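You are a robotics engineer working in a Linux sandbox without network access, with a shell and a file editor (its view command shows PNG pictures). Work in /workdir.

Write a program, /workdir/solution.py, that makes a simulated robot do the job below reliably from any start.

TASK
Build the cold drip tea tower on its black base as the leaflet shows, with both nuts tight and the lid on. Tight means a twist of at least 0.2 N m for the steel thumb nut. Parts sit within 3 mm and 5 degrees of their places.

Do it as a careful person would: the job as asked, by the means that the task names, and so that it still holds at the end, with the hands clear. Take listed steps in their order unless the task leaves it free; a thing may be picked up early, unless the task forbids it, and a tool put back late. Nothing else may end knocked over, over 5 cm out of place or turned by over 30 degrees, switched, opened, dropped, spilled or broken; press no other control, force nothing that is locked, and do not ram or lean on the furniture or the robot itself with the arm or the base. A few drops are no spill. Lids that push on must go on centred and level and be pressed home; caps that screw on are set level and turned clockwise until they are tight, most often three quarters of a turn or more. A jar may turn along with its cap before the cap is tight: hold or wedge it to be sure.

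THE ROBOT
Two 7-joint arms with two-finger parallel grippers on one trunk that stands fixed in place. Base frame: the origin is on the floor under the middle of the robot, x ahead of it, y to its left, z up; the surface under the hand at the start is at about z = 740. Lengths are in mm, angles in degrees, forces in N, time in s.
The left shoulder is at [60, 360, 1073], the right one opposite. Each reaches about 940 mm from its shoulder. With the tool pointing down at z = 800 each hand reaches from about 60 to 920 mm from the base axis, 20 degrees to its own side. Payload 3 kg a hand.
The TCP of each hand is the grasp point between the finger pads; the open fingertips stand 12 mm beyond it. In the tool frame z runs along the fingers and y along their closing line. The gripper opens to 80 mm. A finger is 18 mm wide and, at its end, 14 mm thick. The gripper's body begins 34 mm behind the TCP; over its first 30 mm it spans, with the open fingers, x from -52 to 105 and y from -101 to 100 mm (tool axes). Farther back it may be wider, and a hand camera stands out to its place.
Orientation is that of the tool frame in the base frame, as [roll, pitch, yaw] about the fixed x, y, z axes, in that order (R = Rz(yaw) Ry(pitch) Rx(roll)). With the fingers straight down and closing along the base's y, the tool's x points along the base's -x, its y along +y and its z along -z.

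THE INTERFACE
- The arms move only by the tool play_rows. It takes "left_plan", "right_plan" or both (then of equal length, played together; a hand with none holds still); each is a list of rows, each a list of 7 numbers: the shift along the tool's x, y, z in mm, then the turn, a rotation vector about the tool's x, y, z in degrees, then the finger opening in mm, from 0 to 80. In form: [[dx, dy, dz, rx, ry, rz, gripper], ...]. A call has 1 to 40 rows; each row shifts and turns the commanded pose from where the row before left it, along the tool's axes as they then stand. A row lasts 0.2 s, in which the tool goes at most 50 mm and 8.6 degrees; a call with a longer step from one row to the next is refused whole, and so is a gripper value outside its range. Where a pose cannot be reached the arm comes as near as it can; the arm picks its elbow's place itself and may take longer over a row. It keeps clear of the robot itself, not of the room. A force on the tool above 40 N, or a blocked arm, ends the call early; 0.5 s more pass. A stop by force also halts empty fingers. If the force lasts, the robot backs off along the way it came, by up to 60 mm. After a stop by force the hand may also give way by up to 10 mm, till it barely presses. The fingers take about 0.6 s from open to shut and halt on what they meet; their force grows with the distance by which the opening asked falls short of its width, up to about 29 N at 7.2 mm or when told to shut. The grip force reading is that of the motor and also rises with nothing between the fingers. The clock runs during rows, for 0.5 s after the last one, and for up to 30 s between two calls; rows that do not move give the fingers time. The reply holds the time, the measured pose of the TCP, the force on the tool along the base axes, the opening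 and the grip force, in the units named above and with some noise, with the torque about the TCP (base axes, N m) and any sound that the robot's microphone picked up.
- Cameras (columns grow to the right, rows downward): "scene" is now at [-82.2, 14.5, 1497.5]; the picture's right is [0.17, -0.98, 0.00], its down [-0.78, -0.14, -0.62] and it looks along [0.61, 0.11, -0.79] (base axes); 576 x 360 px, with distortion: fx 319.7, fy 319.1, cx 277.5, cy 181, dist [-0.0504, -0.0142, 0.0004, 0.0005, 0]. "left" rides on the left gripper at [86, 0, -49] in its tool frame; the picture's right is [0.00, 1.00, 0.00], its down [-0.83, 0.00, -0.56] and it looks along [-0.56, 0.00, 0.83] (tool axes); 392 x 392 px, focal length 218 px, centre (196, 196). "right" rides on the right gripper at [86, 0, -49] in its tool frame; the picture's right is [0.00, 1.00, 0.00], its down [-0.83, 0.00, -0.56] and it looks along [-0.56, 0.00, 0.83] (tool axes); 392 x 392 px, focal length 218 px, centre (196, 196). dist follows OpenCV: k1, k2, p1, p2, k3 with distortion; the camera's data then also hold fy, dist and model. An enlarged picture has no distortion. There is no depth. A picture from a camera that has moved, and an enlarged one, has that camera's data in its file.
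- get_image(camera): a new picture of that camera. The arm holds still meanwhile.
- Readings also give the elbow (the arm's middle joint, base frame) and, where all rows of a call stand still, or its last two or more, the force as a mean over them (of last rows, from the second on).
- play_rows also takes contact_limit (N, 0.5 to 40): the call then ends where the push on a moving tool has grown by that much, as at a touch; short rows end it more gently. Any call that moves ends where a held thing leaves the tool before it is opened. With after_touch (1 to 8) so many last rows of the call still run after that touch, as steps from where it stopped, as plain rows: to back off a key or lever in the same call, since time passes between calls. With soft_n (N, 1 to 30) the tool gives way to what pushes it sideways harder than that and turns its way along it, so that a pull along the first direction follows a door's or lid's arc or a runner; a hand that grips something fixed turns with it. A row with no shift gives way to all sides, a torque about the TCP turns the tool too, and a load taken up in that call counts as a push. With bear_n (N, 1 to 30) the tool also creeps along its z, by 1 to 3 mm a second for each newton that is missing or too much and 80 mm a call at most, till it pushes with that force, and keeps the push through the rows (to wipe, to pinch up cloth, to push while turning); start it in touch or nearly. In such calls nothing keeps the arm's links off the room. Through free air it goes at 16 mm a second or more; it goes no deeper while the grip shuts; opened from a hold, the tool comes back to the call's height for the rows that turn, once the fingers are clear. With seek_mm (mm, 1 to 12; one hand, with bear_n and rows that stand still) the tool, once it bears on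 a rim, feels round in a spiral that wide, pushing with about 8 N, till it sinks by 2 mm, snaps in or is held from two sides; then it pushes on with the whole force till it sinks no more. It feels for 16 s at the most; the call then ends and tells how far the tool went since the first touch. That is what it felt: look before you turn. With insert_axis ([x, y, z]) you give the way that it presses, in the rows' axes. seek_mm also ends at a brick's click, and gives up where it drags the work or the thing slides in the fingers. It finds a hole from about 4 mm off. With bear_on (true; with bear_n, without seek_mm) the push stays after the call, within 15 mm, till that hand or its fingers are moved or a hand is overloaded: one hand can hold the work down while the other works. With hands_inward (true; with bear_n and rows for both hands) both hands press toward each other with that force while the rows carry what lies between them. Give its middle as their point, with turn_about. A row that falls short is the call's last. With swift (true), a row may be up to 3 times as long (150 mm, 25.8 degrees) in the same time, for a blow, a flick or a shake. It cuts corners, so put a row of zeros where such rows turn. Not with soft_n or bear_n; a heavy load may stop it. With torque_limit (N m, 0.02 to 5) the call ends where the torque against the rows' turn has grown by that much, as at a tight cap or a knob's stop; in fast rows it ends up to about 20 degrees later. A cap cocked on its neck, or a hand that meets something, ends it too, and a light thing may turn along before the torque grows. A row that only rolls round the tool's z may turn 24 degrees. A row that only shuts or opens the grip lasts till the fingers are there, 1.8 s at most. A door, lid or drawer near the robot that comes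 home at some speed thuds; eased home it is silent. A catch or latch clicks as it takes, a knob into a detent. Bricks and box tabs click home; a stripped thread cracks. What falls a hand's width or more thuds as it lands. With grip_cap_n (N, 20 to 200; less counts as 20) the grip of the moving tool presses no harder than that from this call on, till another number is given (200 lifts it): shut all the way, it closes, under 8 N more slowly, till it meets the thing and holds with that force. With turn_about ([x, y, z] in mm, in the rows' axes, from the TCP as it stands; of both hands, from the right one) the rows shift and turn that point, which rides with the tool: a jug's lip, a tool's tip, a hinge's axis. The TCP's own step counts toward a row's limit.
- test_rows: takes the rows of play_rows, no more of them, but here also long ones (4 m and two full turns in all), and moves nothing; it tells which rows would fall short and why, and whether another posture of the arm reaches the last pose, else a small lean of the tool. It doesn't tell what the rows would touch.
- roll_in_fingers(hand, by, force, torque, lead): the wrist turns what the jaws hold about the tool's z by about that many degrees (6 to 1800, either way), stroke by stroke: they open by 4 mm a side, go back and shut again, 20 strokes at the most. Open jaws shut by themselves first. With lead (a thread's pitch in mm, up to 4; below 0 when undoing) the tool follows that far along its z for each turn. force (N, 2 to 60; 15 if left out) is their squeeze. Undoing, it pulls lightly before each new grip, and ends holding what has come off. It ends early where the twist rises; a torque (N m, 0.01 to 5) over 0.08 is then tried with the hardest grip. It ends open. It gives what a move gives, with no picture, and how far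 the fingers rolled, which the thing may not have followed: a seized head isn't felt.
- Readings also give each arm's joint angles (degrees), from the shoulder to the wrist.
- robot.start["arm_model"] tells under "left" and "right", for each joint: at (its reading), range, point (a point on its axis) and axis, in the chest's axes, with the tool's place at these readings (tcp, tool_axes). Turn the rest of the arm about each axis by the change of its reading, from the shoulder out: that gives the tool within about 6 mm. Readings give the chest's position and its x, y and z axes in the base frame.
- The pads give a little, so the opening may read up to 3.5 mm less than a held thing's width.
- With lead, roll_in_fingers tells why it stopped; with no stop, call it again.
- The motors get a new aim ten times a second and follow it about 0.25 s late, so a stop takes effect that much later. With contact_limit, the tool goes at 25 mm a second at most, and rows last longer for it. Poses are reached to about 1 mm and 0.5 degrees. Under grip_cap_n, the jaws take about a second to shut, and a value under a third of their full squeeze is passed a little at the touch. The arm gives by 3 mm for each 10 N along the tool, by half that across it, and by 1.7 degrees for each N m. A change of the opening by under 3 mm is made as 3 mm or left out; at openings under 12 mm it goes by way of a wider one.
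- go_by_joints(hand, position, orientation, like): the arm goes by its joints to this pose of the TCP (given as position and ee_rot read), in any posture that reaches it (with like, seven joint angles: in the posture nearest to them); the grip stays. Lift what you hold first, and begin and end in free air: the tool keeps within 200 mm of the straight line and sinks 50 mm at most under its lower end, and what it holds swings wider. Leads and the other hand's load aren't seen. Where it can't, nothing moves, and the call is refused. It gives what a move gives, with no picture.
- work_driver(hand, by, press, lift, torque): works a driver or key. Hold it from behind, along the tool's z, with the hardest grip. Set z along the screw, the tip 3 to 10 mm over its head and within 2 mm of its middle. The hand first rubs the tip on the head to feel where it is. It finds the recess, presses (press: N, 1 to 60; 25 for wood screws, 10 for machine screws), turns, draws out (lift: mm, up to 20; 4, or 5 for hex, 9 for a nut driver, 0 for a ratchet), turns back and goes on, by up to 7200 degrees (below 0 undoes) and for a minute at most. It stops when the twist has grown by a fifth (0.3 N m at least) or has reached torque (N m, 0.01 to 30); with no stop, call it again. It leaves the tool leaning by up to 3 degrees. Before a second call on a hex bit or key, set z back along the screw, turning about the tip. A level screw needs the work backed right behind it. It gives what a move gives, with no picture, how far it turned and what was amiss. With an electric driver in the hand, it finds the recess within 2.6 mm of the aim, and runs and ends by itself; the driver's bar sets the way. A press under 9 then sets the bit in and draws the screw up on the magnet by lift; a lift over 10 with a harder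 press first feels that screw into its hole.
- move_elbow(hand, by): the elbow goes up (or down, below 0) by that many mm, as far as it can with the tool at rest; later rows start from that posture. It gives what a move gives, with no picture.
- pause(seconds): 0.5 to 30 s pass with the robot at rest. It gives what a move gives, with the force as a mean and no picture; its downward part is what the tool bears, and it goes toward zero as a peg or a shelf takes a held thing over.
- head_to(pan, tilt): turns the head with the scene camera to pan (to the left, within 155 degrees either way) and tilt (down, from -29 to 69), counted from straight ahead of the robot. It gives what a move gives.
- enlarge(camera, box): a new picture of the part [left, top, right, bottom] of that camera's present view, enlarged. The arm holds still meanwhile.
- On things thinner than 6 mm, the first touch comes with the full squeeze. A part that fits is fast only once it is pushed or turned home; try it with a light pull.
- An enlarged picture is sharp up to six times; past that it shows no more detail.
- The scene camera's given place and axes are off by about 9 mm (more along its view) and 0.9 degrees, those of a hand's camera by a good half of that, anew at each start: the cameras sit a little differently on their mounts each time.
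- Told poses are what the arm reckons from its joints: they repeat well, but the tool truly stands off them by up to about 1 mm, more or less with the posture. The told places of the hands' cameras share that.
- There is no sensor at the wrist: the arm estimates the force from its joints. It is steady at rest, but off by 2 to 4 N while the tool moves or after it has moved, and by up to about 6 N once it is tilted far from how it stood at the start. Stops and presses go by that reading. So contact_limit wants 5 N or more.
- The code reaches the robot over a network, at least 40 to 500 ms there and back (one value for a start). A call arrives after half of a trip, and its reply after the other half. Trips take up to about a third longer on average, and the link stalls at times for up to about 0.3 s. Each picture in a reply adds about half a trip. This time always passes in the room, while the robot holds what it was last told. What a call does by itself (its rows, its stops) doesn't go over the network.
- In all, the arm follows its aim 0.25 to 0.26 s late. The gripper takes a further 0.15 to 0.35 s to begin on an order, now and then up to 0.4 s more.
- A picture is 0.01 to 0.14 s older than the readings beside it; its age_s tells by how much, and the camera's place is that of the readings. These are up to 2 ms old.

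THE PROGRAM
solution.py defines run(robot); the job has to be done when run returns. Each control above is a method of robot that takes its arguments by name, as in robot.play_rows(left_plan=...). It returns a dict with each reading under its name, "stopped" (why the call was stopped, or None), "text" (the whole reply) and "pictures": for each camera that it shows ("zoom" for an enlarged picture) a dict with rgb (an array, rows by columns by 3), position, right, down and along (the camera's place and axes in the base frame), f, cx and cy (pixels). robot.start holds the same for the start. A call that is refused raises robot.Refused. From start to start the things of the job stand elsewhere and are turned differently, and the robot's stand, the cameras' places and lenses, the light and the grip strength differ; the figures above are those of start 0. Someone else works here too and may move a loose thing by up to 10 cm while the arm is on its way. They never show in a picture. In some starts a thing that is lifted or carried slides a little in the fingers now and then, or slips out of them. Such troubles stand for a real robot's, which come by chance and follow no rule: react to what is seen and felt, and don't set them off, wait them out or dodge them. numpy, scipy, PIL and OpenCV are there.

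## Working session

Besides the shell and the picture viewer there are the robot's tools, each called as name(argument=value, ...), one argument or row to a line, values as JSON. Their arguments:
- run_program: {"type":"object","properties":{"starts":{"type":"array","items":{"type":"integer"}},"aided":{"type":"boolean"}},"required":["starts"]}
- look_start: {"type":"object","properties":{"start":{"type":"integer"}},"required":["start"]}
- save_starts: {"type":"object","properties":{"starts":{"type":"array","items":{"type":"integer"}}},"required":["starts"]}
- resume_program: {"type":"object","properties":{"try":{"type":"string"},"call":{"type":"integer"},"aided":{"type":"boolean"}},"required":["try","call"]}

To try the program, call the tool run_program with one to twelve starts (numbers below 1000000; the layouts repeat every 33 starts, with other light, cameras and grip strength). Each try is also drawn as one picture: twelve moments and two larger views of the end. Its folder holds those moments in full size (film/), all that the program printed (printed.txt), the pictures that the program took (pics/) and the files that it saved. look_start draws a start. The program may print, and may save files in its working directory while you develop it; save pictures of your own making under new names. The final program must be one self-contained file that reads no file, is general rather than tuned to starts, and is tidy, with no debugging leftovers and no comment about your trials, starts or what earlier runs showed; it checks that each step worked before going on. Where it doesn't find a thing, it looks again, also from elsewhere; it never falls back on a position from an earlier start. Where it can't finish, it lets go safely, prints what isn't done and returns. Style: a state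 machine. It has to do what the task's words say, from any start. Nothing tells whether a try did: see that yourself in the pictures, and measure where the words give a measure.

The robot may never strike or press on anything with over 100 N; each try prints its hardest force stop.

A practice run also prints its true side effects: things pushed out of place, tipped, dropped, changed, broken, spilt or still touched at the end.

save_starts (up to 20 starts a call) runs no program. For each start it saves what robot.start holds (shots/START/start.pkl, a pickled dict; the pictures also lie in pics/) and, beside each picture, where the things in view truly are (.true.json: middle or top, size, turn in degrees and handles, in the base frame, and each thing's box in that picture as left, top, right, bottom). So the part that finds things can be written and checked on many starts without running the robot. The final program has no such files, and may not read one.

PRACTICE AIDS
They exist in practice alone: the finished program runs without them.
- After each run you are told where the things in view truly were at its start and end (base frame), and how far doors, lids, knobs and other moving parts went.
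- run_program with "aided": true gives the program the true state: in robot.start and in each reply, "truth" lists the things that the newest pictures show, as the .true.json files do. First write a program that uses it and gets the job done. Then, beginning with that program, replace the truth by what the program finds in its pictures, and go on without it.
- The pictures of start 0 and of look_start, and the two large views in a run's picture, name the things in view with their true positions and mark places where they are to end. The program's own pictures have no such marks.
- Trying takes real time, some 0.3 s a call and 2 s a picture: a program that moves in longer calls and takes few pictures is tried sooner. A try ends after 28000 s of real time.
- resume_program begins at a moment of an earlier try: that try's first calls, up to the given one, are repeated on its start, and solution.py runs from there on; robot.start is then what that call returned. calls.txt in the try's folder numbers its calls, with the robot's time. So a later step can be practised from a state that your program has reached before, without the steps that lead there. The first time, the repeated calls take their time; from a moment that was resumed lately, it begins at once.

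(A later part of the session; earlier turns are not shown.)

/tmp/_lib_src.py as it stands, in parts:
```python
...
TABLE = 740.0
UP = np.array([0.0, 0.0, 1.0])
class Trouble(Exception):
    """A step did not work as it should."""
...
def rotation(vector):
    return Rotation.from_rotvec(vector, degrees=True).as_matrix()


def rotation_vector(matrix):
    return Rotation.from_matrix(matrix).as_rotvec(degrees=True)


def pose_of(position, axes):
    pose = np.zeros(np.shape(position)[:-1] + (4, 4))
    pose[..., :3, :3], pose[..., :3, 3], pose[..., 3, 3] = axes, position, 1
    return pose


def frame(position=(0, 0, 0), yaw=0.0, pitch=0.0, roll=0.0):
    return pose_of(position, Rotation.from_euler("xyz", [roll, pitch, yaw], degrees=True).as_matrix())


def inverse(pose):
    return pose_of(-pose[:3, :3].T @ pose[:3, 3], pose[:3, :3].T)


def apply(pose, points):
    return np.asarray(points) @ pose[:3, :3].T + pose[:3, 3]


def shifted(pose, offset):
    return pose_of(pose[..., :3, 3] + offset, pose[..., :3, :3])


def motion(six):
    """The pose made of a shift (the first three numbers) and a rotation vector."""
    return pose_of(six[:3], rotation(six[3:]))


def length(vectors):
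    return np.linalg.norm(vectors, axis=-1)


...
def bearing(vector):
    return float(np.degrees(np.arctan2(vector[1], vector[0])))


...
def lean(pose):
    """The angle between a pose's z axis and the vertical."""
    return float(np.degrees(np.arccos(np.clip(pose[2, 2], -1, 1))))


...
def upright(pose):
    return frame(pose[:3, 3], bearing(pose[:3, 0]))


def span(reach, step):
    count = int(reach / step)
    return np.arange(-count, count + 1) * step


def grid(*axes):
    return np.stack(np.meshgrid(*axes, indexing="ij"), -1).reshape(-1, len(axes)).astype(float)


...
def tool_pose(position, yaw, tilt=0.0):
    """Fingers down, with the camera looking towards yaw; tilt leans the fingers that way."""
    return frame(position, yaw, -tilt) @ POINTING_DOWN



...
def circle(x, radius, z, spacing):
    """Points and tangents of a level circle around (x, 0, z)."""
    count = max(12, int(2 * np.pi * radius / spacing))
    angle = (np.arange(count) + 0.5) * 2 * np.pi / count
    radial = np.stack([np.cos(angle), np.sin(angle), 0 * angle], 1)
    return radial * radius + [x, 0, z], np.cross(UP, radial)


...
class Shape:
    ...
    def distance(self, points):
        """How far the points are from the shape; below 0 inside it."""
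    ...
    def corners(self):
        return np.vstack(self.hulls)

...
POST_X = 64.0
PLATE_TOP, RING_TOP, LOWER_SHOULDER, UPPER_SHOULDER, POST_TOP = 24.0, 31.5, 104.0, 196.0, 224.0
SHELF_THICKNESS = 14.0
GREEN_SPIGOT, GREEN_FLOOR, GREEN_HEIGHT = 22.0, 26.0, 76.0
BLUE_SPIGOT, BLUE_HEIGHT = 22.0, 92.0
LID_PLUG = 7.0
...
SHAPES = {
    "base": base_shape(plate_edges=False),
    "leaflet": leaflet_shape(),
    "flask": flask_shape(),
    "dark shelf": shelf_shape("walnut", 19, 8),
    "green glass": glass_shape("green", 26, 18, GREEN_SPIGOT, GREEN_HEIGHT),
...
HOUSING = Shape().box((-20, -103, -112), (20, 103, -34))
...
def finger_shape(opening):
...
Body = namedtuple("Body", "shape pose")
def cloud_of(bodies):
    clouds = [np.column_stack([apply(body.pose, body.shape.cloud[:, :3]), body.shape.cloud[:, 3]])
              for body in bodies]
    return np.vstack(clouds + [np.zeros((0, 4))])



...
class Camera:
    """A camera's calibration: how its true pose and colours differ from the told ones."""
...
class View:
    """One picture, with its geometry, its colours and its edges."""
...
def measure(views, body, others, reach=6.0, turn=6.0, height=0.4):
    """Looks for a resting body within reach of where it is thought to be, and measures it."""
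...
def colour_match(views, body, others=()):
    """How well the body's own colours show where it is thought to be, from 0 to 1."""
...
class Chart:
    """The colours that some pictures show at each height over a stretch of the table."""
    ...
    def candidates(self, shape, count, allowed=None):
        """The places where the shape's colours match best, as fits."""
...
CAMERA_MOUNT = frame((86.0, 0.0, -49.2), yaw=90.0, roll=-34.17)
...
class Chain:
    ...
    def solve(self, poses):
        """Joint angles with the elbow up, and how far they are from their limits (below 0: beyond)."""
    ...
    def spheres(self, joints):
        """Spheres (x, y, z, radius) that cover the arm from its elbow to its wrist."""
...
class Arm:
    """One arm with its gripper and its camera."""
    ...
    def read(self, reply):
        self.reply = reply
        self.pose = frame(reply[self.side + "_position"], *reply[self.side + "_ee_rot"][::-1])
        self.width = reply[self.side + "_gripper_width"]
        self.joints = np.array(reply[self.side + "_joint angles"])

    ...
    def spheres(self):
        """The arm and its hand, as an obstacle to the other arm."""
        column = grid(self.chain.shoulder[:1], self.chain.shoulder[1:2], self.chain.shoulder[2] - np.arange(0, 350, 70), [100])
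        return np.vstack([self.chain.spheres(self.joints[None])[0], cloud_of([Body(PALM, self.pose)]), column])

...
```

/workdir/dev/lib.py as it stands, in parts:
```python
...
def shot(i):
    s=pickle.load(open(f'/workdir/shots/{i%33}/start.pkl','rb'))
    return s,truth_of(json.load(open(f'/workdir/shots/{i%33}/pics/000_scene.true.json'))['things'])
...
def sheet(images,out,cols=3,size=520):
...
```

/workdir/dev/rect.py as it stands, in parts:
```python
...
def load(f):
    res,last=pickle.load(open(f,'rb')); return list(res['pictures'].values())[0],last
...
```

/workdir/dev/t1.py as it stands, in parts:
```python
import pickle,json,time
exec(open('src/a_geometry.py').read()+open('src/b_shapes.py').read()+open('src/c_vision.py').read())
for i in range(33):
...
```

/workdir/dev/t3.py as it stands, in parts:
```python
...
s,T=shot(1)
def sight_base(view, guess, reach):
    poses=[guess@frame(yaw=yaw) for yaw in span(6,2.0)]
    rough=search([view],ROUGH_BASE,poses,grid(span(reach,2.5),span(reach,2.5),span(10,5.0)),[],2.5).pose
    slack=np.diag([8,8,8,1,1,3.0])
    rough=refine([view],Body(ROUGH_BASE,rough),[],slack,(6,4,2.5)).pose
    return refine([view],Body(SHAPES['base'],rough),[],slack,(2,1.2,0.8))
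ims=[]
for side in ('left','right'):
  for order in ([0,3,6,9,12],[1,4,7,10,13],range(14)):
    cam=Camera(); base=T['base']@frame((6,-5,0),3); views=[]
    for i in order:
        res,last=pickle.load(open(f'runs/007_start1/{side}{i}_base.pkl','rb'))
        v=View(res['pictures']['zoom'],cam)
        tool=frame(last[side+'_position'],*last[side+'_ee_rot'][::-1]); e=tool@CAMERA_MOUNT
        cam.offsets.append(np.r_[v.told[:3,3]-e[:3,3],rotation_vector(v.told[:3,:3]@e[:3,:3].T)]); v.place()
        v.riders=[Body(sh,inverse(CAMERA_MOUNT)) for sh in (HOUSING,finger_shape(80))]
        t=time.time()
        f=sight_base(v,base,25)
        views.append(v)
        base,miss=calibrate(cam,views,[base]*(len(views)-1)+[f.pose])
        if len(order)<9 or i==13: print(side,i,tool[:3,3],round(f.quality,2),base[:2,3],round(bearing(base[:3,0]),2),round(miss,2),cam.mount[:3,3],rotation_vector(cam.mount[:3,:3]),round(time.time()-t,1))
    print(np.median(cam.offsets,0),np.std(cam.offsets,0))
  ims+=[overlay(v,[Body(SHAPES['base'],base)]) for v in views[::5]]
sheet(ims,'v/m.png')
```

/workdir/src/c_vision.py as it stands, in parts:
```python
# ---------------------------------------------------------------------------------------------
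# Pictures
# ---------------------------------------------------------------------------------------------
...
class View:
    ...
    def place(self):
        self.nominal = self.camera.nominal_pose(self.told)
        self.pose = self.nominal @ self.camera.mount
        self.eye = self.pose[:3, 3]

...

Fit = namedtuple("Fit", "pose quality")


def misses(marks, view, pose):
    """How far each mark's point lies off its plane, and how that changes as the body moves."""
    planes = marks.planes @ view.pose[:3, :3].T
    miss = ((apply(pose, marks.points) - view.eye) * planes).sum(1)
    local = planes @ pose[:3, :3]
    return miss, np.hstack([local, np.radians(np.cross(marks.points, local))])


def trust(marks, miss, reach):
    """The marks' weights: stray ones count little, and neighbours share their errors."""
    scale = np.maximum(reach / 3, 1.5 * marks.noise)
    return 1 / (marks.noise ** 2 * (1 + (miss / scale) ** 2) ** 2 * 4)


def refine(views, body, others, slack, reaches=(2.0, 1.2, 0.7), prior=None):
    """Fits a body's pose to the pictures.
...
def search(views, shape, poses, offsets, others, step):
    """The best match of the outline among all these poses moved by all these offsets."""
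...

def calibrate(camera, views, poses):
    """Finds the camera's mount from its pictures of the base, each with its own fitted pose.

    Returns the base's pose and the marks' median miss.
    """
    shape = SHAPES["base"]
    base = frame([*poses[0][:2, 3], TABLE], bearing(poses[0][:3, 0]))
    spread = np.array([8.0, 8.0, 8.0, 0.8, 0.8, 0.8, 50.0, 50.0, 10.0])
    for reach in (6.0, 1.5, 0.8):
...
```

```bash
cd /workdir && python3 - <<'E'
s=open('src/c_vision.py').read()
a=s.index('def calibrate(camera'); b=s.index('# ---------------------------------------------------------------------------------------------\n# Finding things by their colours')
s=s[:a]+'''def sight_base(view, guess, reach):
    """Fits the bare base to one picture of a camera whose mount is not yet known."""
    poses = [guess @ frame(yaw=yaw) for yaw in span(6, 2.0)]
    pose = search([view], ROUGH_BASE, poses, grid(span(reach, 2.5), span(reach, 2.5), span(10, 5.0)), [], 2.5).pose
    slack = np.diag([8.0, 8.0, 8.0, 1.0, 1.0, 3.0])
    pose = refine([view], Body(ROUGH_BASE, pose), [], slack, (6.0, 4.0, 2.5)).pose
    fit = refine([view], Body(SHAPES["base"], pose), [], slack, (2.0, 1.2, 0.8))
    marks = view.marks(Body(SHAPES["base"], fit.pose), [], 0.8)[0]
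    return fit, Sighting(view, marks, trust(marks, misses(marks, view, fit.pose)[0], 0.8))


def calibrate(camera, sightings, base):
    """Finds the camera's mount from its sightings of the base.

    Returns the base's pose, and the median miss in the sighting that agrees least.
    """
    spread = np.array([8.0, 8.0, 8.0, 0.8, 0.8, 0.8, 50.0, 50.0, 10.0])
    for _ in range(6):
        state = np.r_[camera.mount[:3, 3], rotation_vector(camera.mount[:3, :3]), 0, 0, 0]
        normal, pull, worst = np.diag(spread ** -2), -state / spread ** 2, 0.0
        for view, marks, weight in sightings:
            view.place()
            miss, change = misses(marks, view, base)
            local = apply(inverse(view.pose) @ base, marks.points)
            own = -np.hstack([marks.planes, np.radians(np.cross(local, marks.planes))])
            # The arm's own error differs a little from view to view; it is solved for and dropped.
            columns = np.hstack([own, change[:, [0, 1, 5]], own * [0.25, 0.25, 0.25, 0.04, 0.04, 0.04]])
            block, side = columns.T @ (columns * weight[:, None]), -columns.T @ (miss * weight)
            gain = block[:9, 9:] @ np.linalg.inv(block[9:, 9:] + np.eye(6))
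            normal += block[:9, :9] - gain @ block[9:, :9]
            pull += side[:9] - gain @ side[9:]
            worst = max(worst, float(np.median(abs(miss))))
        step = np.linalg.solve(normal, pull)
        camera.mount = camera.mount @ motion(step[:6])
        base = base @ frame((step[6], step[7], 0), step[8])
    return base, worst


'''+s[b:]
s=s.replace('''Fit = namedtuple("Fit", "pose quality")
''','''Fit = namedtuple("Fit", "pose quality")
Sighting = namedtuple("Sighting", "view marks weight")
''')
open('src/c_vision.py','w').write(s)
t=open('dev/t3.py').read()
a=t.index('def sight_base'); b=t.index('ims=[]')
t=t[:a]+t[b:]
t=t.replace("f=sight_base(v,base,25)","f,sg=sight_base(v,base,25); S.append(sg)").replace("views=[]","views=[]; S=[]").replace("calibrate(cam,views,[base]*(len(views)-1)+[f.pose])","calibrate(cam,S,base)")
open('dev/t3.py','w').write(t)
E
python3 dev/t3.py
```

```text
left 0 [ 490.2   50.4 1021.2] 0.85 [546.52  57.13] -3.09 0.16 [-0.01  0.51 -0.75] [ 0.24 -0.2  -0.14] 0.1
left 3 [ 549.    48.  1019.7] 0.85 [550.38  48.72] -3.17 0.16 [-8.05  3.64  1.43] [ 0.24 -0.26 -0.03] 0.1
left 6 [ 550.4   49.4 1019.6] 0.91 [549.86  48.66] -2.82 0.17 [-9.02  3.11  1.41] [ 0.23 -0.07 -0.33] 0.1
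left 9 [ 549.9   49.4 1020.4] 0.89 [549.71  48.71] -2.74 0.18 [-9.28  3.12  1.46] [ 0.24 -0.   -0.37] 0.1
left 12 [ 507.7    7.  1020. ] 0.89 [549.76  48.67] -2.85 0.22 [-9.12  3.1   1.32] [ 0.21 -0.06 -0.28] 0.1
[ 0.69 -0.63  0.5  -0.13 -0.02  0.07] [0.06 0.19 0.13 0.04 0.03 0.04]
left 1 [ 629.4   47.7 1020.1] 0.91 [547.35  57.82] -2.92 0.14 [-0.01  0.59 -0.88] [ 0.13 -0.09 -0.06] 0.1
left 4 [ 549.9  109.5 1020. ] 0.88 [549.46  49.19] -2.94 0.17 [-8.81  2.39  0.95] [ 0.2  -0.22 -0.09] 0.1
left 7 [ 549.8  -10.9 1030. ] 0.87 [549.99  49.17] -2.72 0.2 [-9.03  2.78  1.32] [ 0.2  -0.07 -0.35] 0.1
left 10 [ 549.9   48.2 1019.5] 0.9 [549.89  48.72] -2.72 0.23 [-9.27  3.05  1.49] [ 0.22 -0.05 -0.33] 0.1
left 13 [ 550.4   48.7 1020. ] 0.82 [549.9   48.63] -2.77 0.26 [-9.31  3.12  1.42] [ 0.22 -0.04 -0.3 ] 0.1
[ 0.58 -0.6   0.55 -0.15  0.01  0.04] [0.09 0.24 0.14 0.04 0.02 0.01]
left 13 [ 550.4   48.7 1020. ] 0.82 [549.81  48.63] -2.75 0.29 [-9.36  3.05  1.32] [ 0.21 -0.02 -0.34] 0.1
[ 0.67 -0.62  0.5  -0.14 -0.    0.05] [0.14 0.21 0.12 0.05 0.03 0.03]
right 0 [ 490.2   47.9 1020. ] 0.84 [550.81  45.89] -3.78 0.23 [-0.03  3.19 -4.7 ] [-0.19 -0.34 -0.23] 0.1
right 3 [ 550.1   49.4 1020.4] 0.87 [549.41  47.4 ] -3.7 0.26 [ 1.14  2.27 -5.01] [-0.06 -0.29 -0.34] 0.1
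right 6 [ 549.3   48.5 1020. ] 0.89 [550.59  48.42] -2.91 0.33 [-0.09  3.7  -4.24] [ 0.11  0.14 -0.95] 0.1
right 9 [ 550.3   49.  1020.3] 0.83 [550.55  48.54] -2.89 0.44 [-0.1   3.68 -4.22] [ 0.06  0.17 -0.93] 0.1
right 12 [ 507.2   92.7 1019.7] 0.87 [550.53  48.58] -2.83 0.47 [-0.14  3.61 -4.2 ] [ 0.03  0.17 -0.96] 0.1
[-0.49  0.51  0.1  -0.15 -0.02  0.08] [0.13 0.13 0.06 0.04 0.04 0.02]
right 1 [ 629.9   50.6 1020.4] 0.87 [550.02  48.38] -3.58 0.24 [-0.04  3.28 -4.78] [-0.08 -0.43 -0.3 ] 0.1
right 4 [ 549.9  -11.2 1019.6] 0.87 [551.25  50.27] -3.64 0.28 [ 1.83  5.05 -3.  ] [ 0.15 -0.35 -0.29] 0.1
right 7 [ 549.1  109.2 1029.8] 0.87 [549.95  48.72] -2.52 0.39 [ 0.27  3.71 -4.07] [ 0.14  0.22 -1.17] 0.1
right 10 [ 550.7   47.9 1020.2] 0.9 [550.42  48.62] -2.76 0.5 [-0.33  3.65 -4.01] [ 0.12  0.2  -0.97] 0.1
right 13 [ 549.6   49.  1020.2] 0.81 [550.66  48.61] -2.86 0.52 [-0.38  3.56 -4.  ] [ 0.1   0.19 -0.92] 0.1
[-0.63  0.69  0.   -0.08 -0.01  0.06] [0.2  0.13 0.15 0.05 0.04 0.03]
right 13 [ 549.6   49.  1020.2] 0.8 [550.59  48.69] -2.69 0.72 [-0.42  3.62 -4.08] [ 0.05  0.26 -1.06] 0.1
[-0.48  0.65  0.1  -0.14 -0.01  0.07] [0.16 0.16 0.12 0.04 0.04 0.02]
```

View /workdir/v/m.png

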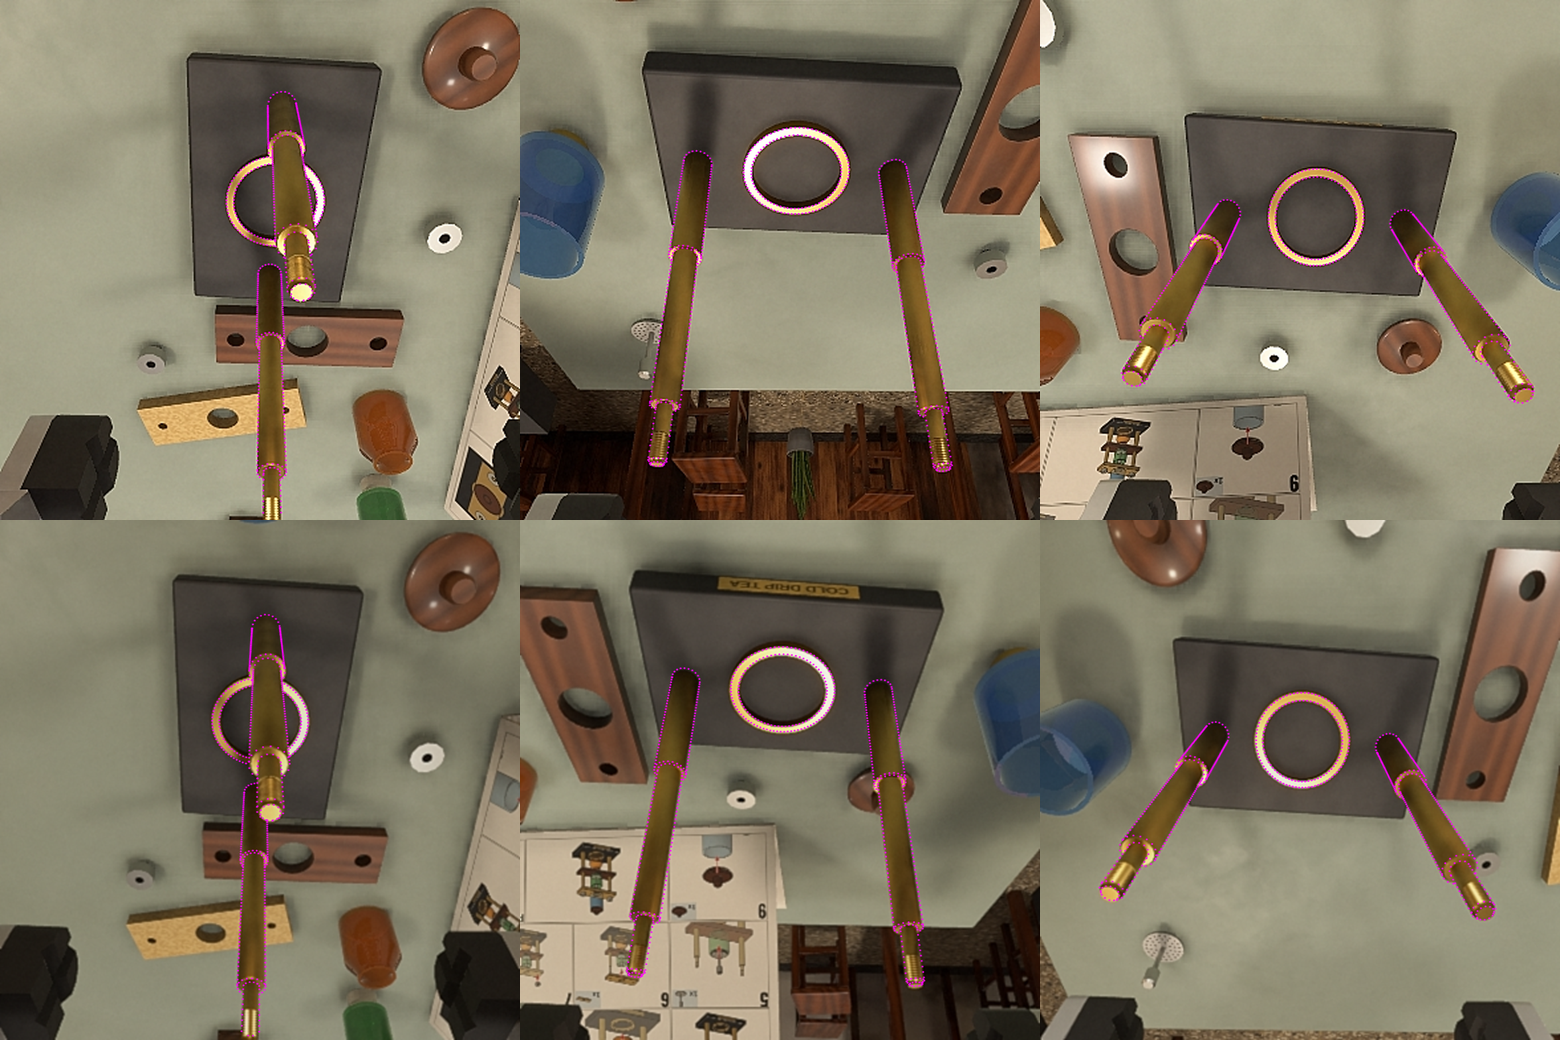

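```bash
cd /workdir && cat > dev/t4.py <<'E'
exec(open('/workdir/dev/lib.py').read())
s,T=shot(1)
def calibrate2(camera, sightings, base, tilt=0.3):
    spread = np.array([8.0, 8.0, 8.0, 0.8, 0.8, 0.8, 50.0, 50.0, 0.01,tilt,tilt,10.0])
    for _ in range(6):
        state = np.r_[camera.mount[:3, 3], rotation_vector(camera.mount[:3, :3]), 0, 0, 0,rotation_vector(upright(base)[:3,:3].T@base[:3,:3])[:2],0]
        normal, pull, worst = np.diag(spread ** -2), -state / spread ** 2, []
        for view, marks, weight in sightings:
            view.place()
            miss, change = misses(marks, view, base)
            local = apply(inverse(view.pose) @ base, marks.points)
            own = -np.hstack([marks.planes, np.radians(np.cross(local, marks.planes))])
            columns = np.hstack([own, change, own * [0.25, 0.25, 0.25, 0.04, 0.04, 0.04]])
            block, side = columns.T @ (columns * weight[:, None]), -columns.T @ (miss * weight)
            gain = block[:12, 12:] @ np.linalg.inv(block[12:, 12:] + np.eye(6))
            normal += block[:12, :12] - gain @ block[12:, :12]
            pull += side[:12] - gain @ side[12:]
            worst.append(float(np.median(abs(miss))))
        step = np.linalg.solve(normal, pull)
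        camera.mount = camera.mount @ motion(step[:6])
        base = base @ motion(step[6:])
    return base, np.array(worst)
for side in ('left','right'):
  for useoff in (1,0):
   for tilt in (0.001,0.3):
    cam=Camera(); base=T['base']@frame((6,-5,0),3); S=[]
    for i in range(14):
        res,last=pickle.load(open(f'runs/007_start1/{side}{i}_base.pkl','rb'))
        v=View(res['pictures']['zoom'],cam)
        tool=frame(last[side+'_position'],*last[side+'_ee_rot'][::-1]); e=tool@CAMERA_MOUNT
        if useoff: cam.offsets.append(np.r_[v.told[:3,3]-e[:3,3],rotation_vector(v.told[:3,:3]@e[:3,:3].T)]); v.place()
        v.riders=[Body(sh,inverse(CAMERA_MOUNT)) for sh in (HOUSING,finger_shape(80))]
        f,sg=sight_base(v,base,25); S.append(sg)
        base,miss=calibrate2(cam,S,base,tilt)
    print(side,useoff,tilt,base[:3,3],rotation_vector(base[:3,:3]),cam.mount[:3,3],rotation_vector(cam.mount[:3,:3]),'\n    ',miss)
E
python3 dev/t4.py
```

```text
left 1 0.001 [549.81  48.63 740.02] [-0.   -0.   -2.75] [-9.37  3.07  1.3 ] [ 0.21 -0.02 -0.34] 
     [0.19 0.22 0.2  0.14 0.2  0.17 0.15 0.19 0.19 0.21 0.24 0.28 0.21 0.29]
left 1 0.3 [550.01  48.48 740.04] [-0.03 -0.05 -2.73] [-9.38  3.04  1.31] [ 0.19 -0.01 -0.37] 
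     [0.17 0.18 0.2  0.14 0.15 0.18 0.16 0.23 0.2  0.16 0.19 0.26 0.22 0.27]
left 0 0.001 [550.48  47.82 740.04] [-0.   -0.   -2.76] [-9.45  2.78  1.7 ] [ 0.22 -0.   -0.26] 
     [0.29 0.23 0.33 0.21 0.36 0.41 0.3  0.25 0.21 0.26 0.45 0.66 0.25 0.41]
left 0 0.3 [550.69  47.12 740.05] [-0.16 -0.05 -2.69] [-9.44  2.76  1.72] [ 0.19 -0.02 -0.35] 
     [0.16 0.17 0.25 0.15 0.19 0.26 0.15 0.29 0.31 0.16 0.22 0.44 0.24 0.28]
right 1 0.001 [550.59  48.69 739.99] [ 0.    0.   -2.69] [-0.42  3.62 -4.08] [ 0.05  0.26 -1.06] 
     [0.28 0.46 0.67 0.24 0.37 0.45 0.45 0.71 0.43 0.5  0.26 0.58 0.24 0.37]
right 1 0.3 [549.92  49.24 739.98] [ 0.12  0.16 -2.69] [-0.51  3.77 -4.1 ] [ 0.1   0.32 -1.03] 
     [0.26 0.3  0.66 0.22 0.33 0.53 0.26 0.46 0.47 0.27 0.27 0.45 0.23 0.39]
right 0 0.001 [550.14  49.12 739.99] [-0.   0.  -2.7] [-0.5   3.56 -4.  ] [ 0.04  0.27 -0.97] 
     [0.3  0.43 0.43 0.28 0.27 0.3  0.46 0.49 0.44 0.45 0.28 0.29 0.22 0.34]
right 0 0.3 [549.51  49.13 739.99] [-0.    0.14 -2.65] [-0.6   3.71 -4.05] [ 0.1   0.31 -1.  ] 
     [0.26 0.33 0.45 0.22 0.29 0.43 0.24 0.37 0.36 0.28 0.28 0.34 0.3  0.38]
```

```bash
cd /workdir && cat > src/e_scene.py <<'E'
# ---------------------------------------------------------------------------------------------
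# The things on the table
# ---------------------------------------------------------------------------------------------

# A part goes into its support at x along it.  Its foot meets the support at the height "entry"
# and comes to rest at the height "seat", both counted from the support's foot.
Step = namedtuple("Step", "part support x entry seat")
NUT_SEAT = UPPER_SHOULDER + SHELF_THICKNESS
STEPS = (
    Step("flask", "base", 0.0, RING_TOP, PLATE_TOP),
    Step("dark shelf", "base", 0.0, UPPER_SHOULDER, LOWER_SHOULDER),
    Step("green glass", "dark shelf", 0.0, SHELF_THICKNESS, SHELF_THICKNESS - GREEN_SPIGOT),
    Step("sieve", "green glass", 0.0, GREEN_HEIGHT, GREEN_FLOOR),
    Step("pale shelf", "base", 0.0, POST_TOP, UPPER_SHOULDER),
    Step("first nut", "base", -POST_X, POST_TOP, NUT_SEAT),
    Step("second nut", "base", POST_X, POST_TOP, NUT_SEAT),
    Step("blue glass", "pale shelf", 0.0, SHELF_THICKNESS, SHELF_THICKNESS - BLUE_SPIGOT),
    Step("lid", "blue glass", 0.0, BLUE_HEIGHT, BLUE_HEIGHT - LID_PLUG),
)
# The plainest parts are looked for first, so that the others cannot be mistaken for them.
SEARCH_ORDER = ("blue glass", "green glass", "flask", "pale shelf", "dark shelf", "lid", "sieve",
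                "first nut", "second nut")
WORK_AREA = ((170, -520), (1040, 560))


class Scene:
    """Where the things are thought to be."""

    def __init__(self):
        self.places = {}            # the pose of each thing that has been found and is not held
        self.built = []             # the parts that are in the tower
        self.ground = []            # points at which things have stood, so that there is table

    def body(self, name):
        return Body(SHAPES[name], self.places[name])

    def bodies(self, *left_out):
        return [self.body(name) for name in self.places if name not in left_out]

    def tower(self):
        return [self.body(name) for name in ["base", *self.built]]

    def tower_top(self):
        return max(apply(pose, shape.corners)[:, 2].max() for shape, pose in self.tower())

    def seat(self, step, height=None):
        return self.places[step.support] @ frame((step.x, 0, step.seat if height is None else height))

    def put(self, name, pose):
        """Notes a thing's pose; the whole tower goes along with any of its parts."""
        if name == "base" or name in self.built:
            if SHAPES[name].symmetry == 180:
                change = pose @ inverse(self.places.get(name, pose))
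            else:
                change = frame(pose[:3, 3] - self.places[name][:3, 3])
            change = frame((*change[:2, 3], 0), bearing(change[:3, 0]))
            for member in {"base", *self.built} & set(self.places):
                self.places[member] = change @ self.places[member]
        self.places[name] = pose

    def on_table(self, points):
        hull = cv2.convexHull(np.float32(self.ground))
        return all(cv2.pointPolygonTest(hull, (float(x), float(y)), False) > 0 for x, y, _ in points)

    def find_leaflet(self, views):
        others = self.bodies("leaflet")
        for rough in Chart(views, others, cell=4.0).candidates(SHAPES["leaflet"], 1):
            fit = measure(views, Body(SHAPES["leaflet"], rough.pose), others, reach=45.0, turn=7.0)
            if rough.quality > 0.4:
                self.places["leaflet"] = fit.pose
        return "leaflet" in self.places

    def find(self, name, views, around=None, reach=150.0):
        """Looks for a thing that stands on the table, everywhere or around a point."""
        shape, others = SHAPES[name], self.bodies(name)
        low, high = WORK_AREA if around is None else (around[:2] - reach - 120, around[:2] + reach + 120)
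        allowed = None if around is None else lambda cells: length(cells - around[:2]) < reach
        best, most = None, 0.0
        for rough in Chart(views, others, low, high).candidates(shape, 5, allowed):
            fit = measure(views, Body(shape, rough.pose), others, reach=9.0)
            if fit.quality > 0.45 and fit.quality + rough.quality > most:
                best, most = fit.pose, fit.quality + rough.quality
        if best is not None:
            self.put(name, best)
            self.ground += list(apply(best, shape.corners)[:, :2])
        return best is not None

    def confirm(self, name, views, reach=6.0, held=()):
        """Measures a thing where it is thought to be, and tells whether it is there."""
        others = self.bodies(name) + list(held)
        fit = measure(views, self.body(name), others, reach, turn=min(6.0, reach))
        there = fit.quality > 0.45 and colour_match(views, Body(SHAPES[name], fit.pose), others) > 0.15
        if there:
            self.put(name, fit.pose)
        return there


# ---------------------------------------------------------------------------------------------
# Grips
# ---------------------------------------------------------------------------------------------

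# pose is the tool's in the part's frame.  Only a grip of cost 0 can put the part into the tower.
Grip = namedtuple("Grip", "pose width opening cost")
Pick = namedtuple("Pick", "arm grip pose merit")


def round_grips(height, slanted_height, width, opening):
    grips = [Grip(tool_pose((0, 0, height), 0), width, opening, 0)]
    for tilt in (-15, 15, -30, 30, -45, 45):
        grips.append(Grip(tool_pose((0, 0, slanted_height), 0, tilt), width, opening, abs(tilt) / 6))
    return grips + [Grip(tool_pose((6, 0, slanted_height), 0, -48), width, opening, 14)]


def shelf_grips(hole):
    """With one finger in the middle hole the hand passes the posts; other grips reach farther."""
    inner = np.sqrt(hole ** 2 - 9 ** 2)
    grips = [Grip(tool_pose((0, side * (29 + inner) / 2, 14.5), 0), 29 - inner, 43 - inner, 0) for side in (-1, 1)]
    for x, tilt in itertools.product((0, -30, 30, -60, 60), (0, -18, 18, -33, 33)):
        grips.append(Grip(tool_pose((x, 0, 17), 0, tilt), 58, 80, 1 + abs(tilt) / 6 + abs(x) / 15))
    for tilt in (0, -12, 12, -22, 22):
        inner = np.sqrt(hole ** 2 - (9 + abs(tilt) / 14) ** 2)
        grips.append(Grip(tool_pose(((82 + inner) / 2, -tilt / 12, 16.5), 90, tilt), 82 - inner, 80, 8 + abs(tilt) / 3))
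    return grips


GRIPS = {
    "flask": round_grips(48, 46, 56, 76),
    "dark shelf": shelf_grips(19),
    "green glass": round_grips(64, 64, 52, 76),
    "sieve": round_grips(60, 53, 14, 40),
    "pale shelf": shelf_grips(16),
    "first nut": round_grips(16, 17, 25, 48),
    "second nut": round_grips(16, 17, 25, 48),
    "blue glass": round_grips(80, 82, 58, 80),
    "lid": round_grips(28, 29, 18, 44),
}
HOVER = 90.0


def spins(shape):
    """The turns about its own axis that leave a part alike."""
    angles = np.arange(0, 360, shape.symmetry or 10)
    first = 15 if shape.symmetry == 30 else 0       # a nut is taken by its flats
    return pose_of(np.zeros((len(angles), 3)), rotation((angles + first)[:, None] * UP))


def best_pose(arm, poses, cloud, opening, lift):
    """Of some tool poses that are come at from above, the one with most room, and its merit."""
    heights = np.linspace(0, lift, int(lift / 35) + 2)[:, None] * UP
    gaps, ease = arm.room(shifted(poses[:, None], heights).reshape(-1, 4, 4), cloud, opening)
    gaps, ease = (values.reshape(len(poses), -1).min(1) for values in (gaps, ease))
    merit = 12 * np.log(np.clip(gaps, 1, 40) / 3) + 6 * np.log(np.clip(ease + 1, 1, 40))
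    merit[(gaps < 2.5) | (ease < 0)] = -np.inf
    return poses[merit.argmax()], merit.max()


class Planner:
    """Chooses hands, grips and places."""

    def __init__(self, scene, arms):
        self.scene, self.arms = scene, arms

    def cloud(self, arm, *left_out):
        """What that arm has to keep clear of."""
        return np.vstack([cloud_of(self.scene.bodies(*left_out))]
                         + [other.spheres() for other in self.arms if other is not arm])

    def seating(self, arm, step, grip_pose, opening):
        """The best tool pose that seats the part held so, and its merit."""
        seat = self.scene.seat(step)
        poses = seat @ spins(SHAPES[step.part]) @ grip_pose
        lift = self.scene.tower_top() + 30 - seat[2, 3]
        return best_pose(arm, poses, self.cloud(arm, step.part, *{step.support} & {"green glass"}), opening, lift)

    def picks(self, name, pose, choices):
        """The ways to take the part at that pose with these pairs of arm and grip, best first."""
        clouds, found = {arm: self.cloud(arm, name) for arm in self.arms}, []
        for arm, grip in choices:
            tool, merit = best_pose(arm, pose @ spins(SHAPES[name]) @ grip.pose, clouds[arm], grip.opening, HOVER)
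            if np.isfinite(merit):
                found.append(Pick(arm, grip, tool, merit - grip.cost))
        return sorted(found, key=lambda pick: -pick.merit)

    def seaters(self, step):
        """The pairs of arm and grip that can seat the part, each with its merit."""
        merits = [(arm, grip, self.seating(arm, step, grip.pose, grip.width + 6)[1])
                  for arm in self.arms for grip in GRIPS[step.part] if not grip.cost]
        return [entry for entry in merits if np.isfinite(entry[2])]

    def direct_pick(self, step, pose, seaters):
        picks = [pick._replace(merit=pick.merit + merit) for arm, grip, merit in seaters
                 for pick in self.picks(step.part, pose, [(arm, grip)])]
        return max(picks, key=lambda pick: pick.merit, default=None)

    def spots(self, name):
        """Poses at which the part could stand on the table with room around it, nearest first."""
        shape, cloud = SHAPES[name], cloud_of(self.scene.bodies(name))
        yaws = np.arange(0, 180, 30) if shape.symmetry == 180 else [0]
        level = np.column_stack([cloud[:, :2], np.full(len(cloud), TABLE + 5)])
        start = self.scene.places.get(name, self.scene.places["base"])[:3, 3]
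        found = []
        for x, y, yaw in grid(np.arange(280, 820, 35), np.arange(-420, 420, 35), yaws):
            pose = frame((x, y, TABLE), yaw)
            room = length(level - pose[:3, 3]).min() - length(shape.corners[:, :2]).max()
            if shape.symmetry == 180 and -55 < room < 70:
                room = shape.distance(apply(inverse(pose), level)).min()
            if room > 25 and self.scene.on_table([pose[:3, 3]]):
                found.append((length(pose[:3, 3] - start) / 10 - min(room, 70), pose))
        return [pose for _, pose in sorted(found, key=lambda entry: entry[0])]

    def relay(self, step, arm, grip_pose, opening, seaters):
        """The tool pose that sets the part down where it can then be taken for the tower."""
        cloud, best, most, good = self.cloud(arm, step.part), None, -np.inf, 0
        for spot in self.spots(step.part)[:120]:
            tool, merit = best_pose(arm, spot @ spins(SHAPES[step.part]) @ grip_pose, cloud, opening, HOVER)
            onward = self.direct_pick(step, spot, seaters) if np.isfinite(merit) else None
            if onward:
                good += 1
                if merit + onward.merit - good / 2 > most:
                    best, most = tool, merit + onward.merit - good / 2
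            if good == 12:
                break
        return best

    def choose(self, step):
        """How to take the part, and whether it has to be set down on the way."""
        pose, seaters = self.scene.places[step.part], self.seaters(step)
        if not seaters:
            raise Trouble("neither hand has room to put it into the tower")
        direct = self.direct_pick(step, pose, seaters)
        if direct:
            return direct, False
        for pick in self.picks(step.part, pose, itertools.product(self.arms, GRIPS[step.part]))[:6]:
            if self.relay(step, pick.arm, pick.grip.pose, pick.grip.opening, seaters) is not None:
                return pick, True
        raise Trouble("neither hand can get at it")
E
cat > dev/t5.py <<'E'
exec(open('/workdir/dev/lib.py').read())
import sys
for i in (map(int,sys.argv[1:]) if len(sys.argv)>1 else range(33)):
    s,T=shot(i)
    class R: start=s
    arms=[Arm(R,side) for side in ('left','right')]
    for a in arms:
        a.pose=a.aim=tool_pose((330,520*np.sign(a.chain.shoulder[1]),1150),0); a.joints=a.chain.solve(a.pose[None])[0][0]
    sc=Scene(); sc.places=dict(T)
    for n,p in T.items():
        if n!='leaflet': sc.ground+=list(apply(p,SHAPES[n].corners)[:,:2])
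    pl=Planner(sc,arms); out=[]; t=time.time()
    for st in STEPS:
        try:
            pick,relay=pl.choose(st)
            gaps,ease=pick.arm.room(pick.pose[None],pl.cloud(pick.arm,st.part),pick.grip.opening)
            txt=f'{st.part[:6]}:{pick.arm.side[0]}{gaps[0]:.0f}/{ease[0]:.0f}'
            if relay: txt+=f'*R(w{pick.grip.width:.0f},x{pick.grip.pose[0,3]:.0f},t{180-lean(pick.pose):.0f})'
            else:
                tool,m=pl.seating(pick.arm,st,pick.grip.pose,pick.grip.width+6)
                gaps,ease=pick.arm.room(tool[None],pl.cloud(pick.arm,st.part),pick.grip.width+6); txt+=f'>{gaps[0]:.0f}/{ease[0]:.0f}'
        except Trouble as e: txt=f'{st.part}: !!{e}'
        out.append(txt)
        sc.places[st.part]=sc.seat(st); sc.built.append(st.part)
    print(i,f'{time.time()-t:.0f}s',' '.join(out),flush=True)
E
python3 dev/t5.py
```

```text
0 6s flask:l24/47>12/25 dark s:r29/41*R(w58,x-60,t0) green :l60/35>20/25 sieve:r34/46>0/68 pale s:r43/30*R(w58,x0,t18) first :l11/49>4/18 second:r35/50>4/52 blue g:r41/53>46/64 lid:r60/54>9/61
1 19s flask:l38/37>12/50 dark s:l16/38*R(w66,x49,t22) green :l31/9*R(w52,x0,t45) sieve:l60/61>0/54 pale s:l27/35*R(w58,x60,t33) first :l10/51*R(w25,x0,t15) second:r31/44*R(w25,x0,t30) blue g:r24/42>46/71 lid:l36/28>9/60
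2 15s flask:r32/37*R(w56,x0,t45) dark s:r47/48>6/65 green :l37/21*R(w52,x6,t48) sieve:r30/52>0/70 pale s:r33/35>16/68 first :r26/52>4/64 second:l19/54*R(w25,x0,t30) blue g:r43/44>46/70 lid:r60/41>9/67
3 12s flask:r34/9*R(w56,x0,t30) dark s:r30/34*R(w66,x49,t12) green :l44/30*R(w52,x0,t15) sieve:r33/62>0/47 pale s:r48/37>16/45 first :l30/58>4/43 second:l31/39*R(w25,x0,t30) blue g:r48/51>46/50 lid:r41/41>9/53
4 7s flask:r45/42>12/61 dark s:r15/42*R(w58,x30,t33) green :l40/26*R(w52,x0,t30) sieve:r60/55>0/66 pale s:l35/40>16/28 first :l7/26>4/18 second:r24/28>4/62 blue g:r60/23>46/42 lid:r60/30>9/67
5 5s flask: !!neither hand can get at it dark s:l14/48*R(w58,x60,t18) green :l36/22>20/43 sieve:r50/42>0/71 pale s:l19/28*R(w58,x-60,t0) first :r50/36>4/61 second:r17/45>4/56 blue g:r60/49>46/68 lid:r21/58>9/66
6 11s flask:r14/11*R(w56,x0,t45) dark shelf: !!neither hand can get at it green :l37/23*R(w52,x0,t30) sieve:l53/39>0/30 pale s:r45/36>16/58 first :r44/54>4/47 second:r16/50>4/50 blue g:r51/19>46/63 lid:r37/38>9/66
7 6s flask:l56/36*R(w56,x0,t15) dark s:r38/37>6/59 green :l48/63>20/17 sieve:r60/43>0/57 pale s:l32/30>16/20 first :l27/50>4/10 second:r33/52>4/39 blue g:r23/56>46/52 lid:r45/42>9/50
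8 8s flask:l30/48>12/37 dark s:l48/46>6/39 green :r60/47>20/60 sieve:r13/53>0/59 pale s:r43/29*R(w58,x60,t18) first :l12/59*R(w25,x0,t30) second:r42/56>4/62 blue g:r60/44>46/55 lid:l42/11>9/44
9 6s flask:l48/28*R(w56,x0,t15) dark s:r12/55>6/43 green :l47/41>20/42 sieve:r60/30>0/41 pale s:r48/44>16/45 first :r50/10>4/52 second:r44/12>4/34 blue g:l60/7>46/46 lid:r38/23>9/47
10 10s flask:l23/27*R(w56,x0,t15) dark s:r12/37>6/66 green :l42/37>20/31 sieve:l33/15>0/32 pale s:l18/38>16/36 first :r50/29>4/41 second:l32/53*R(w25,x0,t15) blue g:r60/44>41/70 lid:r53/49>9/67
11 9s flask:r43/57>12/51 dark s:r48/41>6/59 green :l40/35*R(w52,x0,t30) sieve:r51/39>0/67 pale s:r20/27>16/61 first :r50/39>4/51 second:l19/48*R(w25,x0,t15) blue g:r60/44>46/41 lid:l60/30>9/40
12 10s flask:r28/34>12/64 dark shelf: !!neither hand can get at it green :r43/30*R(w52,x0,t15) sieve:l14/63>0/60 pale s:l21/26>16/60 first :r36/54>4/66 second:r36/42>4/67 blue g:r46/63>46/68 lid:r3/54>9/71
13 11s flask:l40/26*R(w56,x0,t30) dark s:l19/53*R(w66,x49,t12) green :r46/19*R(w52,x0,t30) sieve:r25/60>0/45 pale s:r48/38>16/43 first :l39/36>4/41 second:r26/58>4/55 blue g:l40/41>46/54 lid:r42/25>9/52
14 12s flask:r44/7>12/53 dark s:l22/35*R(w66,x49,t22) green :l38/20*R(w52,x0,t30) sieve:r47/25>0/53 pale s:l30/36>16/40 first :r31/52*R(w25,x0,t30) second:l25/27>4/54 blue g:l41/56>46/44 lid:r29/50>9/60
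15 11s flask:r40/48>12/36 dark s:r26/48*R(w66,x49,t22) green :r46/33*R(w52,x0,t15) sieve:l23/48>0/64 pale s:r48/52>16/39 first :r13/51*R(w25,x0,t45) second:r43/30>4/49 blue g:l23/57>46/67 lid:l28/35>9/70
16 3s flask:r23/21>12/63 dark s:r48/34>6/66 green :l47/19>20/42 sieve:l14/24>0/42 pale s:r48/23>16/70 first :r50/56>4/57 second:l38/14>4/45 blue g:r38/55>46/70 lid:r60/22>9/72
17 7s flask:r54/33*R(w56,x0,t30) dark s:l31/23>6/46 green :r60/15>20/44 sieve:l29/25>0/42 pale s:r48/49>16/47 first :r25/59>4/39 second:r13/31>4/35 blue g:r51/14>46/48 lid:l5/47>9/49
18 9s flask:r60/51>12/60 dark s:r48/44>6/63 green :l40/39*R(w52,x0,t15) sieve:l36/50>0/54 pale s:r27/35*R(w58,x60,t33) first :l46/14>4/44 second:l15/26>4/69 blue g:l54/52>46/58 lid:l21/53>9/60
19 6s flask:l47/43>12/55 dark s:r31/58>6/39 green :l60/20>20/55 sieve:r60/43>0/43 pale s:r48/36>16/46 first :r13/58*R(w25,x0,t45) second:l18/43>4/64 blue g:r49/25>46/47 lid:l40/26>9/61
20 7s flask:l50/32>10/57 dark s:l47/42*R(w58,x60,t0) green :r18/18*R(w52,x0,t45) sieve:l35/34>0/67 pale s:l4/36>16/65 first :l42/25>4/45 second:r19/45>4/17 blue g:l60/40>46/48 lid:l24/11>9/60
21 9s flask:l21/18*R(w56,x0,t30) dark s:r48/39>6/35 green :l58/34*R(w52,x0,t15) sieve:r9/60>0/33 pale s:l48/38>16/43 first :r12/50>4/44 second:l33/58>4/50 blue g:l53/9>46/43 lid:l31/39>9/45
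22 13s flask:l37/38>12/42 dark s:l27/52*R(w58,x0,t18) green :l22/15*R(w52,x0,t45) sieve:r47/52>0/61 pale s:r35/3>16/59 first :r31/40*R(w25,x0,t30) second:r40/38>4/69 blue g:r37/63>46/65 lid:l9/43>9/48
23 9s flask:l33/45>12/44 dark s:l27/54*R(w58,x60,t33) green :l25/13*R(w52,x0,t30) sieve:l40/52>0/44 pale s:r48/44>16/55 first :l13/22>4/40 second:r50/29>4/72 blue g:r41/44>46/60 lid:r45/26>9/62
24 3s flask:l25/53>12/54 dark shelf: !!neither hand can get at it green :r31/38>20/44 sieve:r42/45>0/45 pale s:r48/57>16/45 first :l32/30>4/49 second:l23/52>4/48 blue g:l60/32>46/57 lid:l44/44>9/55
25 15s flask:l25/35*R(w56,x0,t30) dark s:l48/52>6/58 green :l26/33*R(w52,x0,t45) sieve:r60/35>0/48 pale s:r11/11*R(w70,x47,t22) first :l11/48>4/47 second:l16/25>4/70 blue g:r60/46>41/42 lid:r45/38>9/39
26 17s flask:r60/21*R(w56,x0,t30) dark s:r48/54>6/54 green :l36/33*R(w52,x0,t30) sieve:r49/48>0/58 pale s:l43/49*R(w58,x0,t18) first :r49/34>4/51 second:l5/53*R(w25,x0,t30) blue g:r42/45>46/62 lid:l29/47>9/41
27 10s flask:r46/36*R(w56,x0,t15) dark s:l12/46*R(w58,x0,t33) green :r60/62>20/65 sieve:l60/53>0/48 pale s:l15/37*R(w58,x-60,t18) first :r50/59>4/57 second:r42/47>4/66 blue g:r41/39>46/69 lid:r45/39>9/71
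28 20s flask:r60/36*R(w56,x0,t15) dark s:r24/42>6/66 green :l43/35*R(w52,x0,t30) sieve:l46/28>0/32 pale s:l22/39>16/36 first :r50/37>4/58 second:l31/52*R(w25,x0,t30) blue g:r46/48>46/70 lid:r27/44*R(w18,x0,t15)
29 6s flask:r60/2>12/64 dark s:r43/38*R(w58,x60,t18) green glass: !!neither hand can get at it sieve:r60/27>0/65 pale s:r40/26*R(w70,x47,t22) first :r35/46>4/65 second:r45/37>4/57 blue g:r34/56>41/69 lid:l60/35>9/54
30 7s flask:r40/48>12/58 dark s:r20/35>6/54 green :r13/2*R(w52,x0,t45) sieve:r51/49>0/58 pale s:r27/29>16/55 first :l24/37>4/47 second:r15/60>4/71 blue g:l60/49>46/60 lid:l46/44>9/63
31 11s flask:l19/46>12/41 dark s:r43/47>6/56 green :l22/13*R(w52,x0,t45) sieve:l60/31>0/41 pale s:r14/41>16/57 first :r50/42>4/56 second:r10/39*R(w25,x0,t30) blue g:l41/10>46/45 lid:r51/35>9/67
32 8s flask:l18/30*R(w56,x0,t15) dark s:r48/26>6/60 green :l40/63>20/57 sieve:r23/53>0/67 pale s:l38/21>16/42 first :l32/30>4/54 second:r44/40>4/62 blue g:r43/36>46/71 lid:l41/19>9/63
```

```bash
cd /workdir && cat >> dev/lib.py <<'E'
def topview(places,extra=(),title=''):
    im=np.full((700,700,3),255,np.uint8)
    def px(p): return np.stack([350-(p[...,1]-50)*0.7,700-(p[...,0]-100)*0.7],-1)
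    for n,p in places.items():
        for h in SHAPES[n].hulls:
            cv2.polylines(im,[cv2.convexHull(px(apply(p,h)).astype(np.int32))],True,(0,0,0),1)
        cv2.putText(im,n,tuple(px(p[:3,3]).astype(int).tolist()),0,0.45,(200,0,0),1)
    for b in extra:
        for h in b.shape.hulls:
            cv2.polylines(im,[cv2.convexHull(px(apply(b.pose,h)).astype(np.int32))],True,(0,0,255),1)
    for y in (360,-360): cv2.circle(im,tuple(px(np.array([60,y])).astype(int).tolist()),int(800*0.7),(0,160,0),1)
    cv2.putText(im,title,(5,20),0,0.7,(0,0,0),2)
    return im
E
python3 - <<'E'
exec(open('/workdir/dev/lib.py').read())
sheet([topview(shot(i)[1],title=str(i)) for i in (5,6,12,24,29,1)],'/workdir/v/m.png')
E
```

```text
(no output)
```

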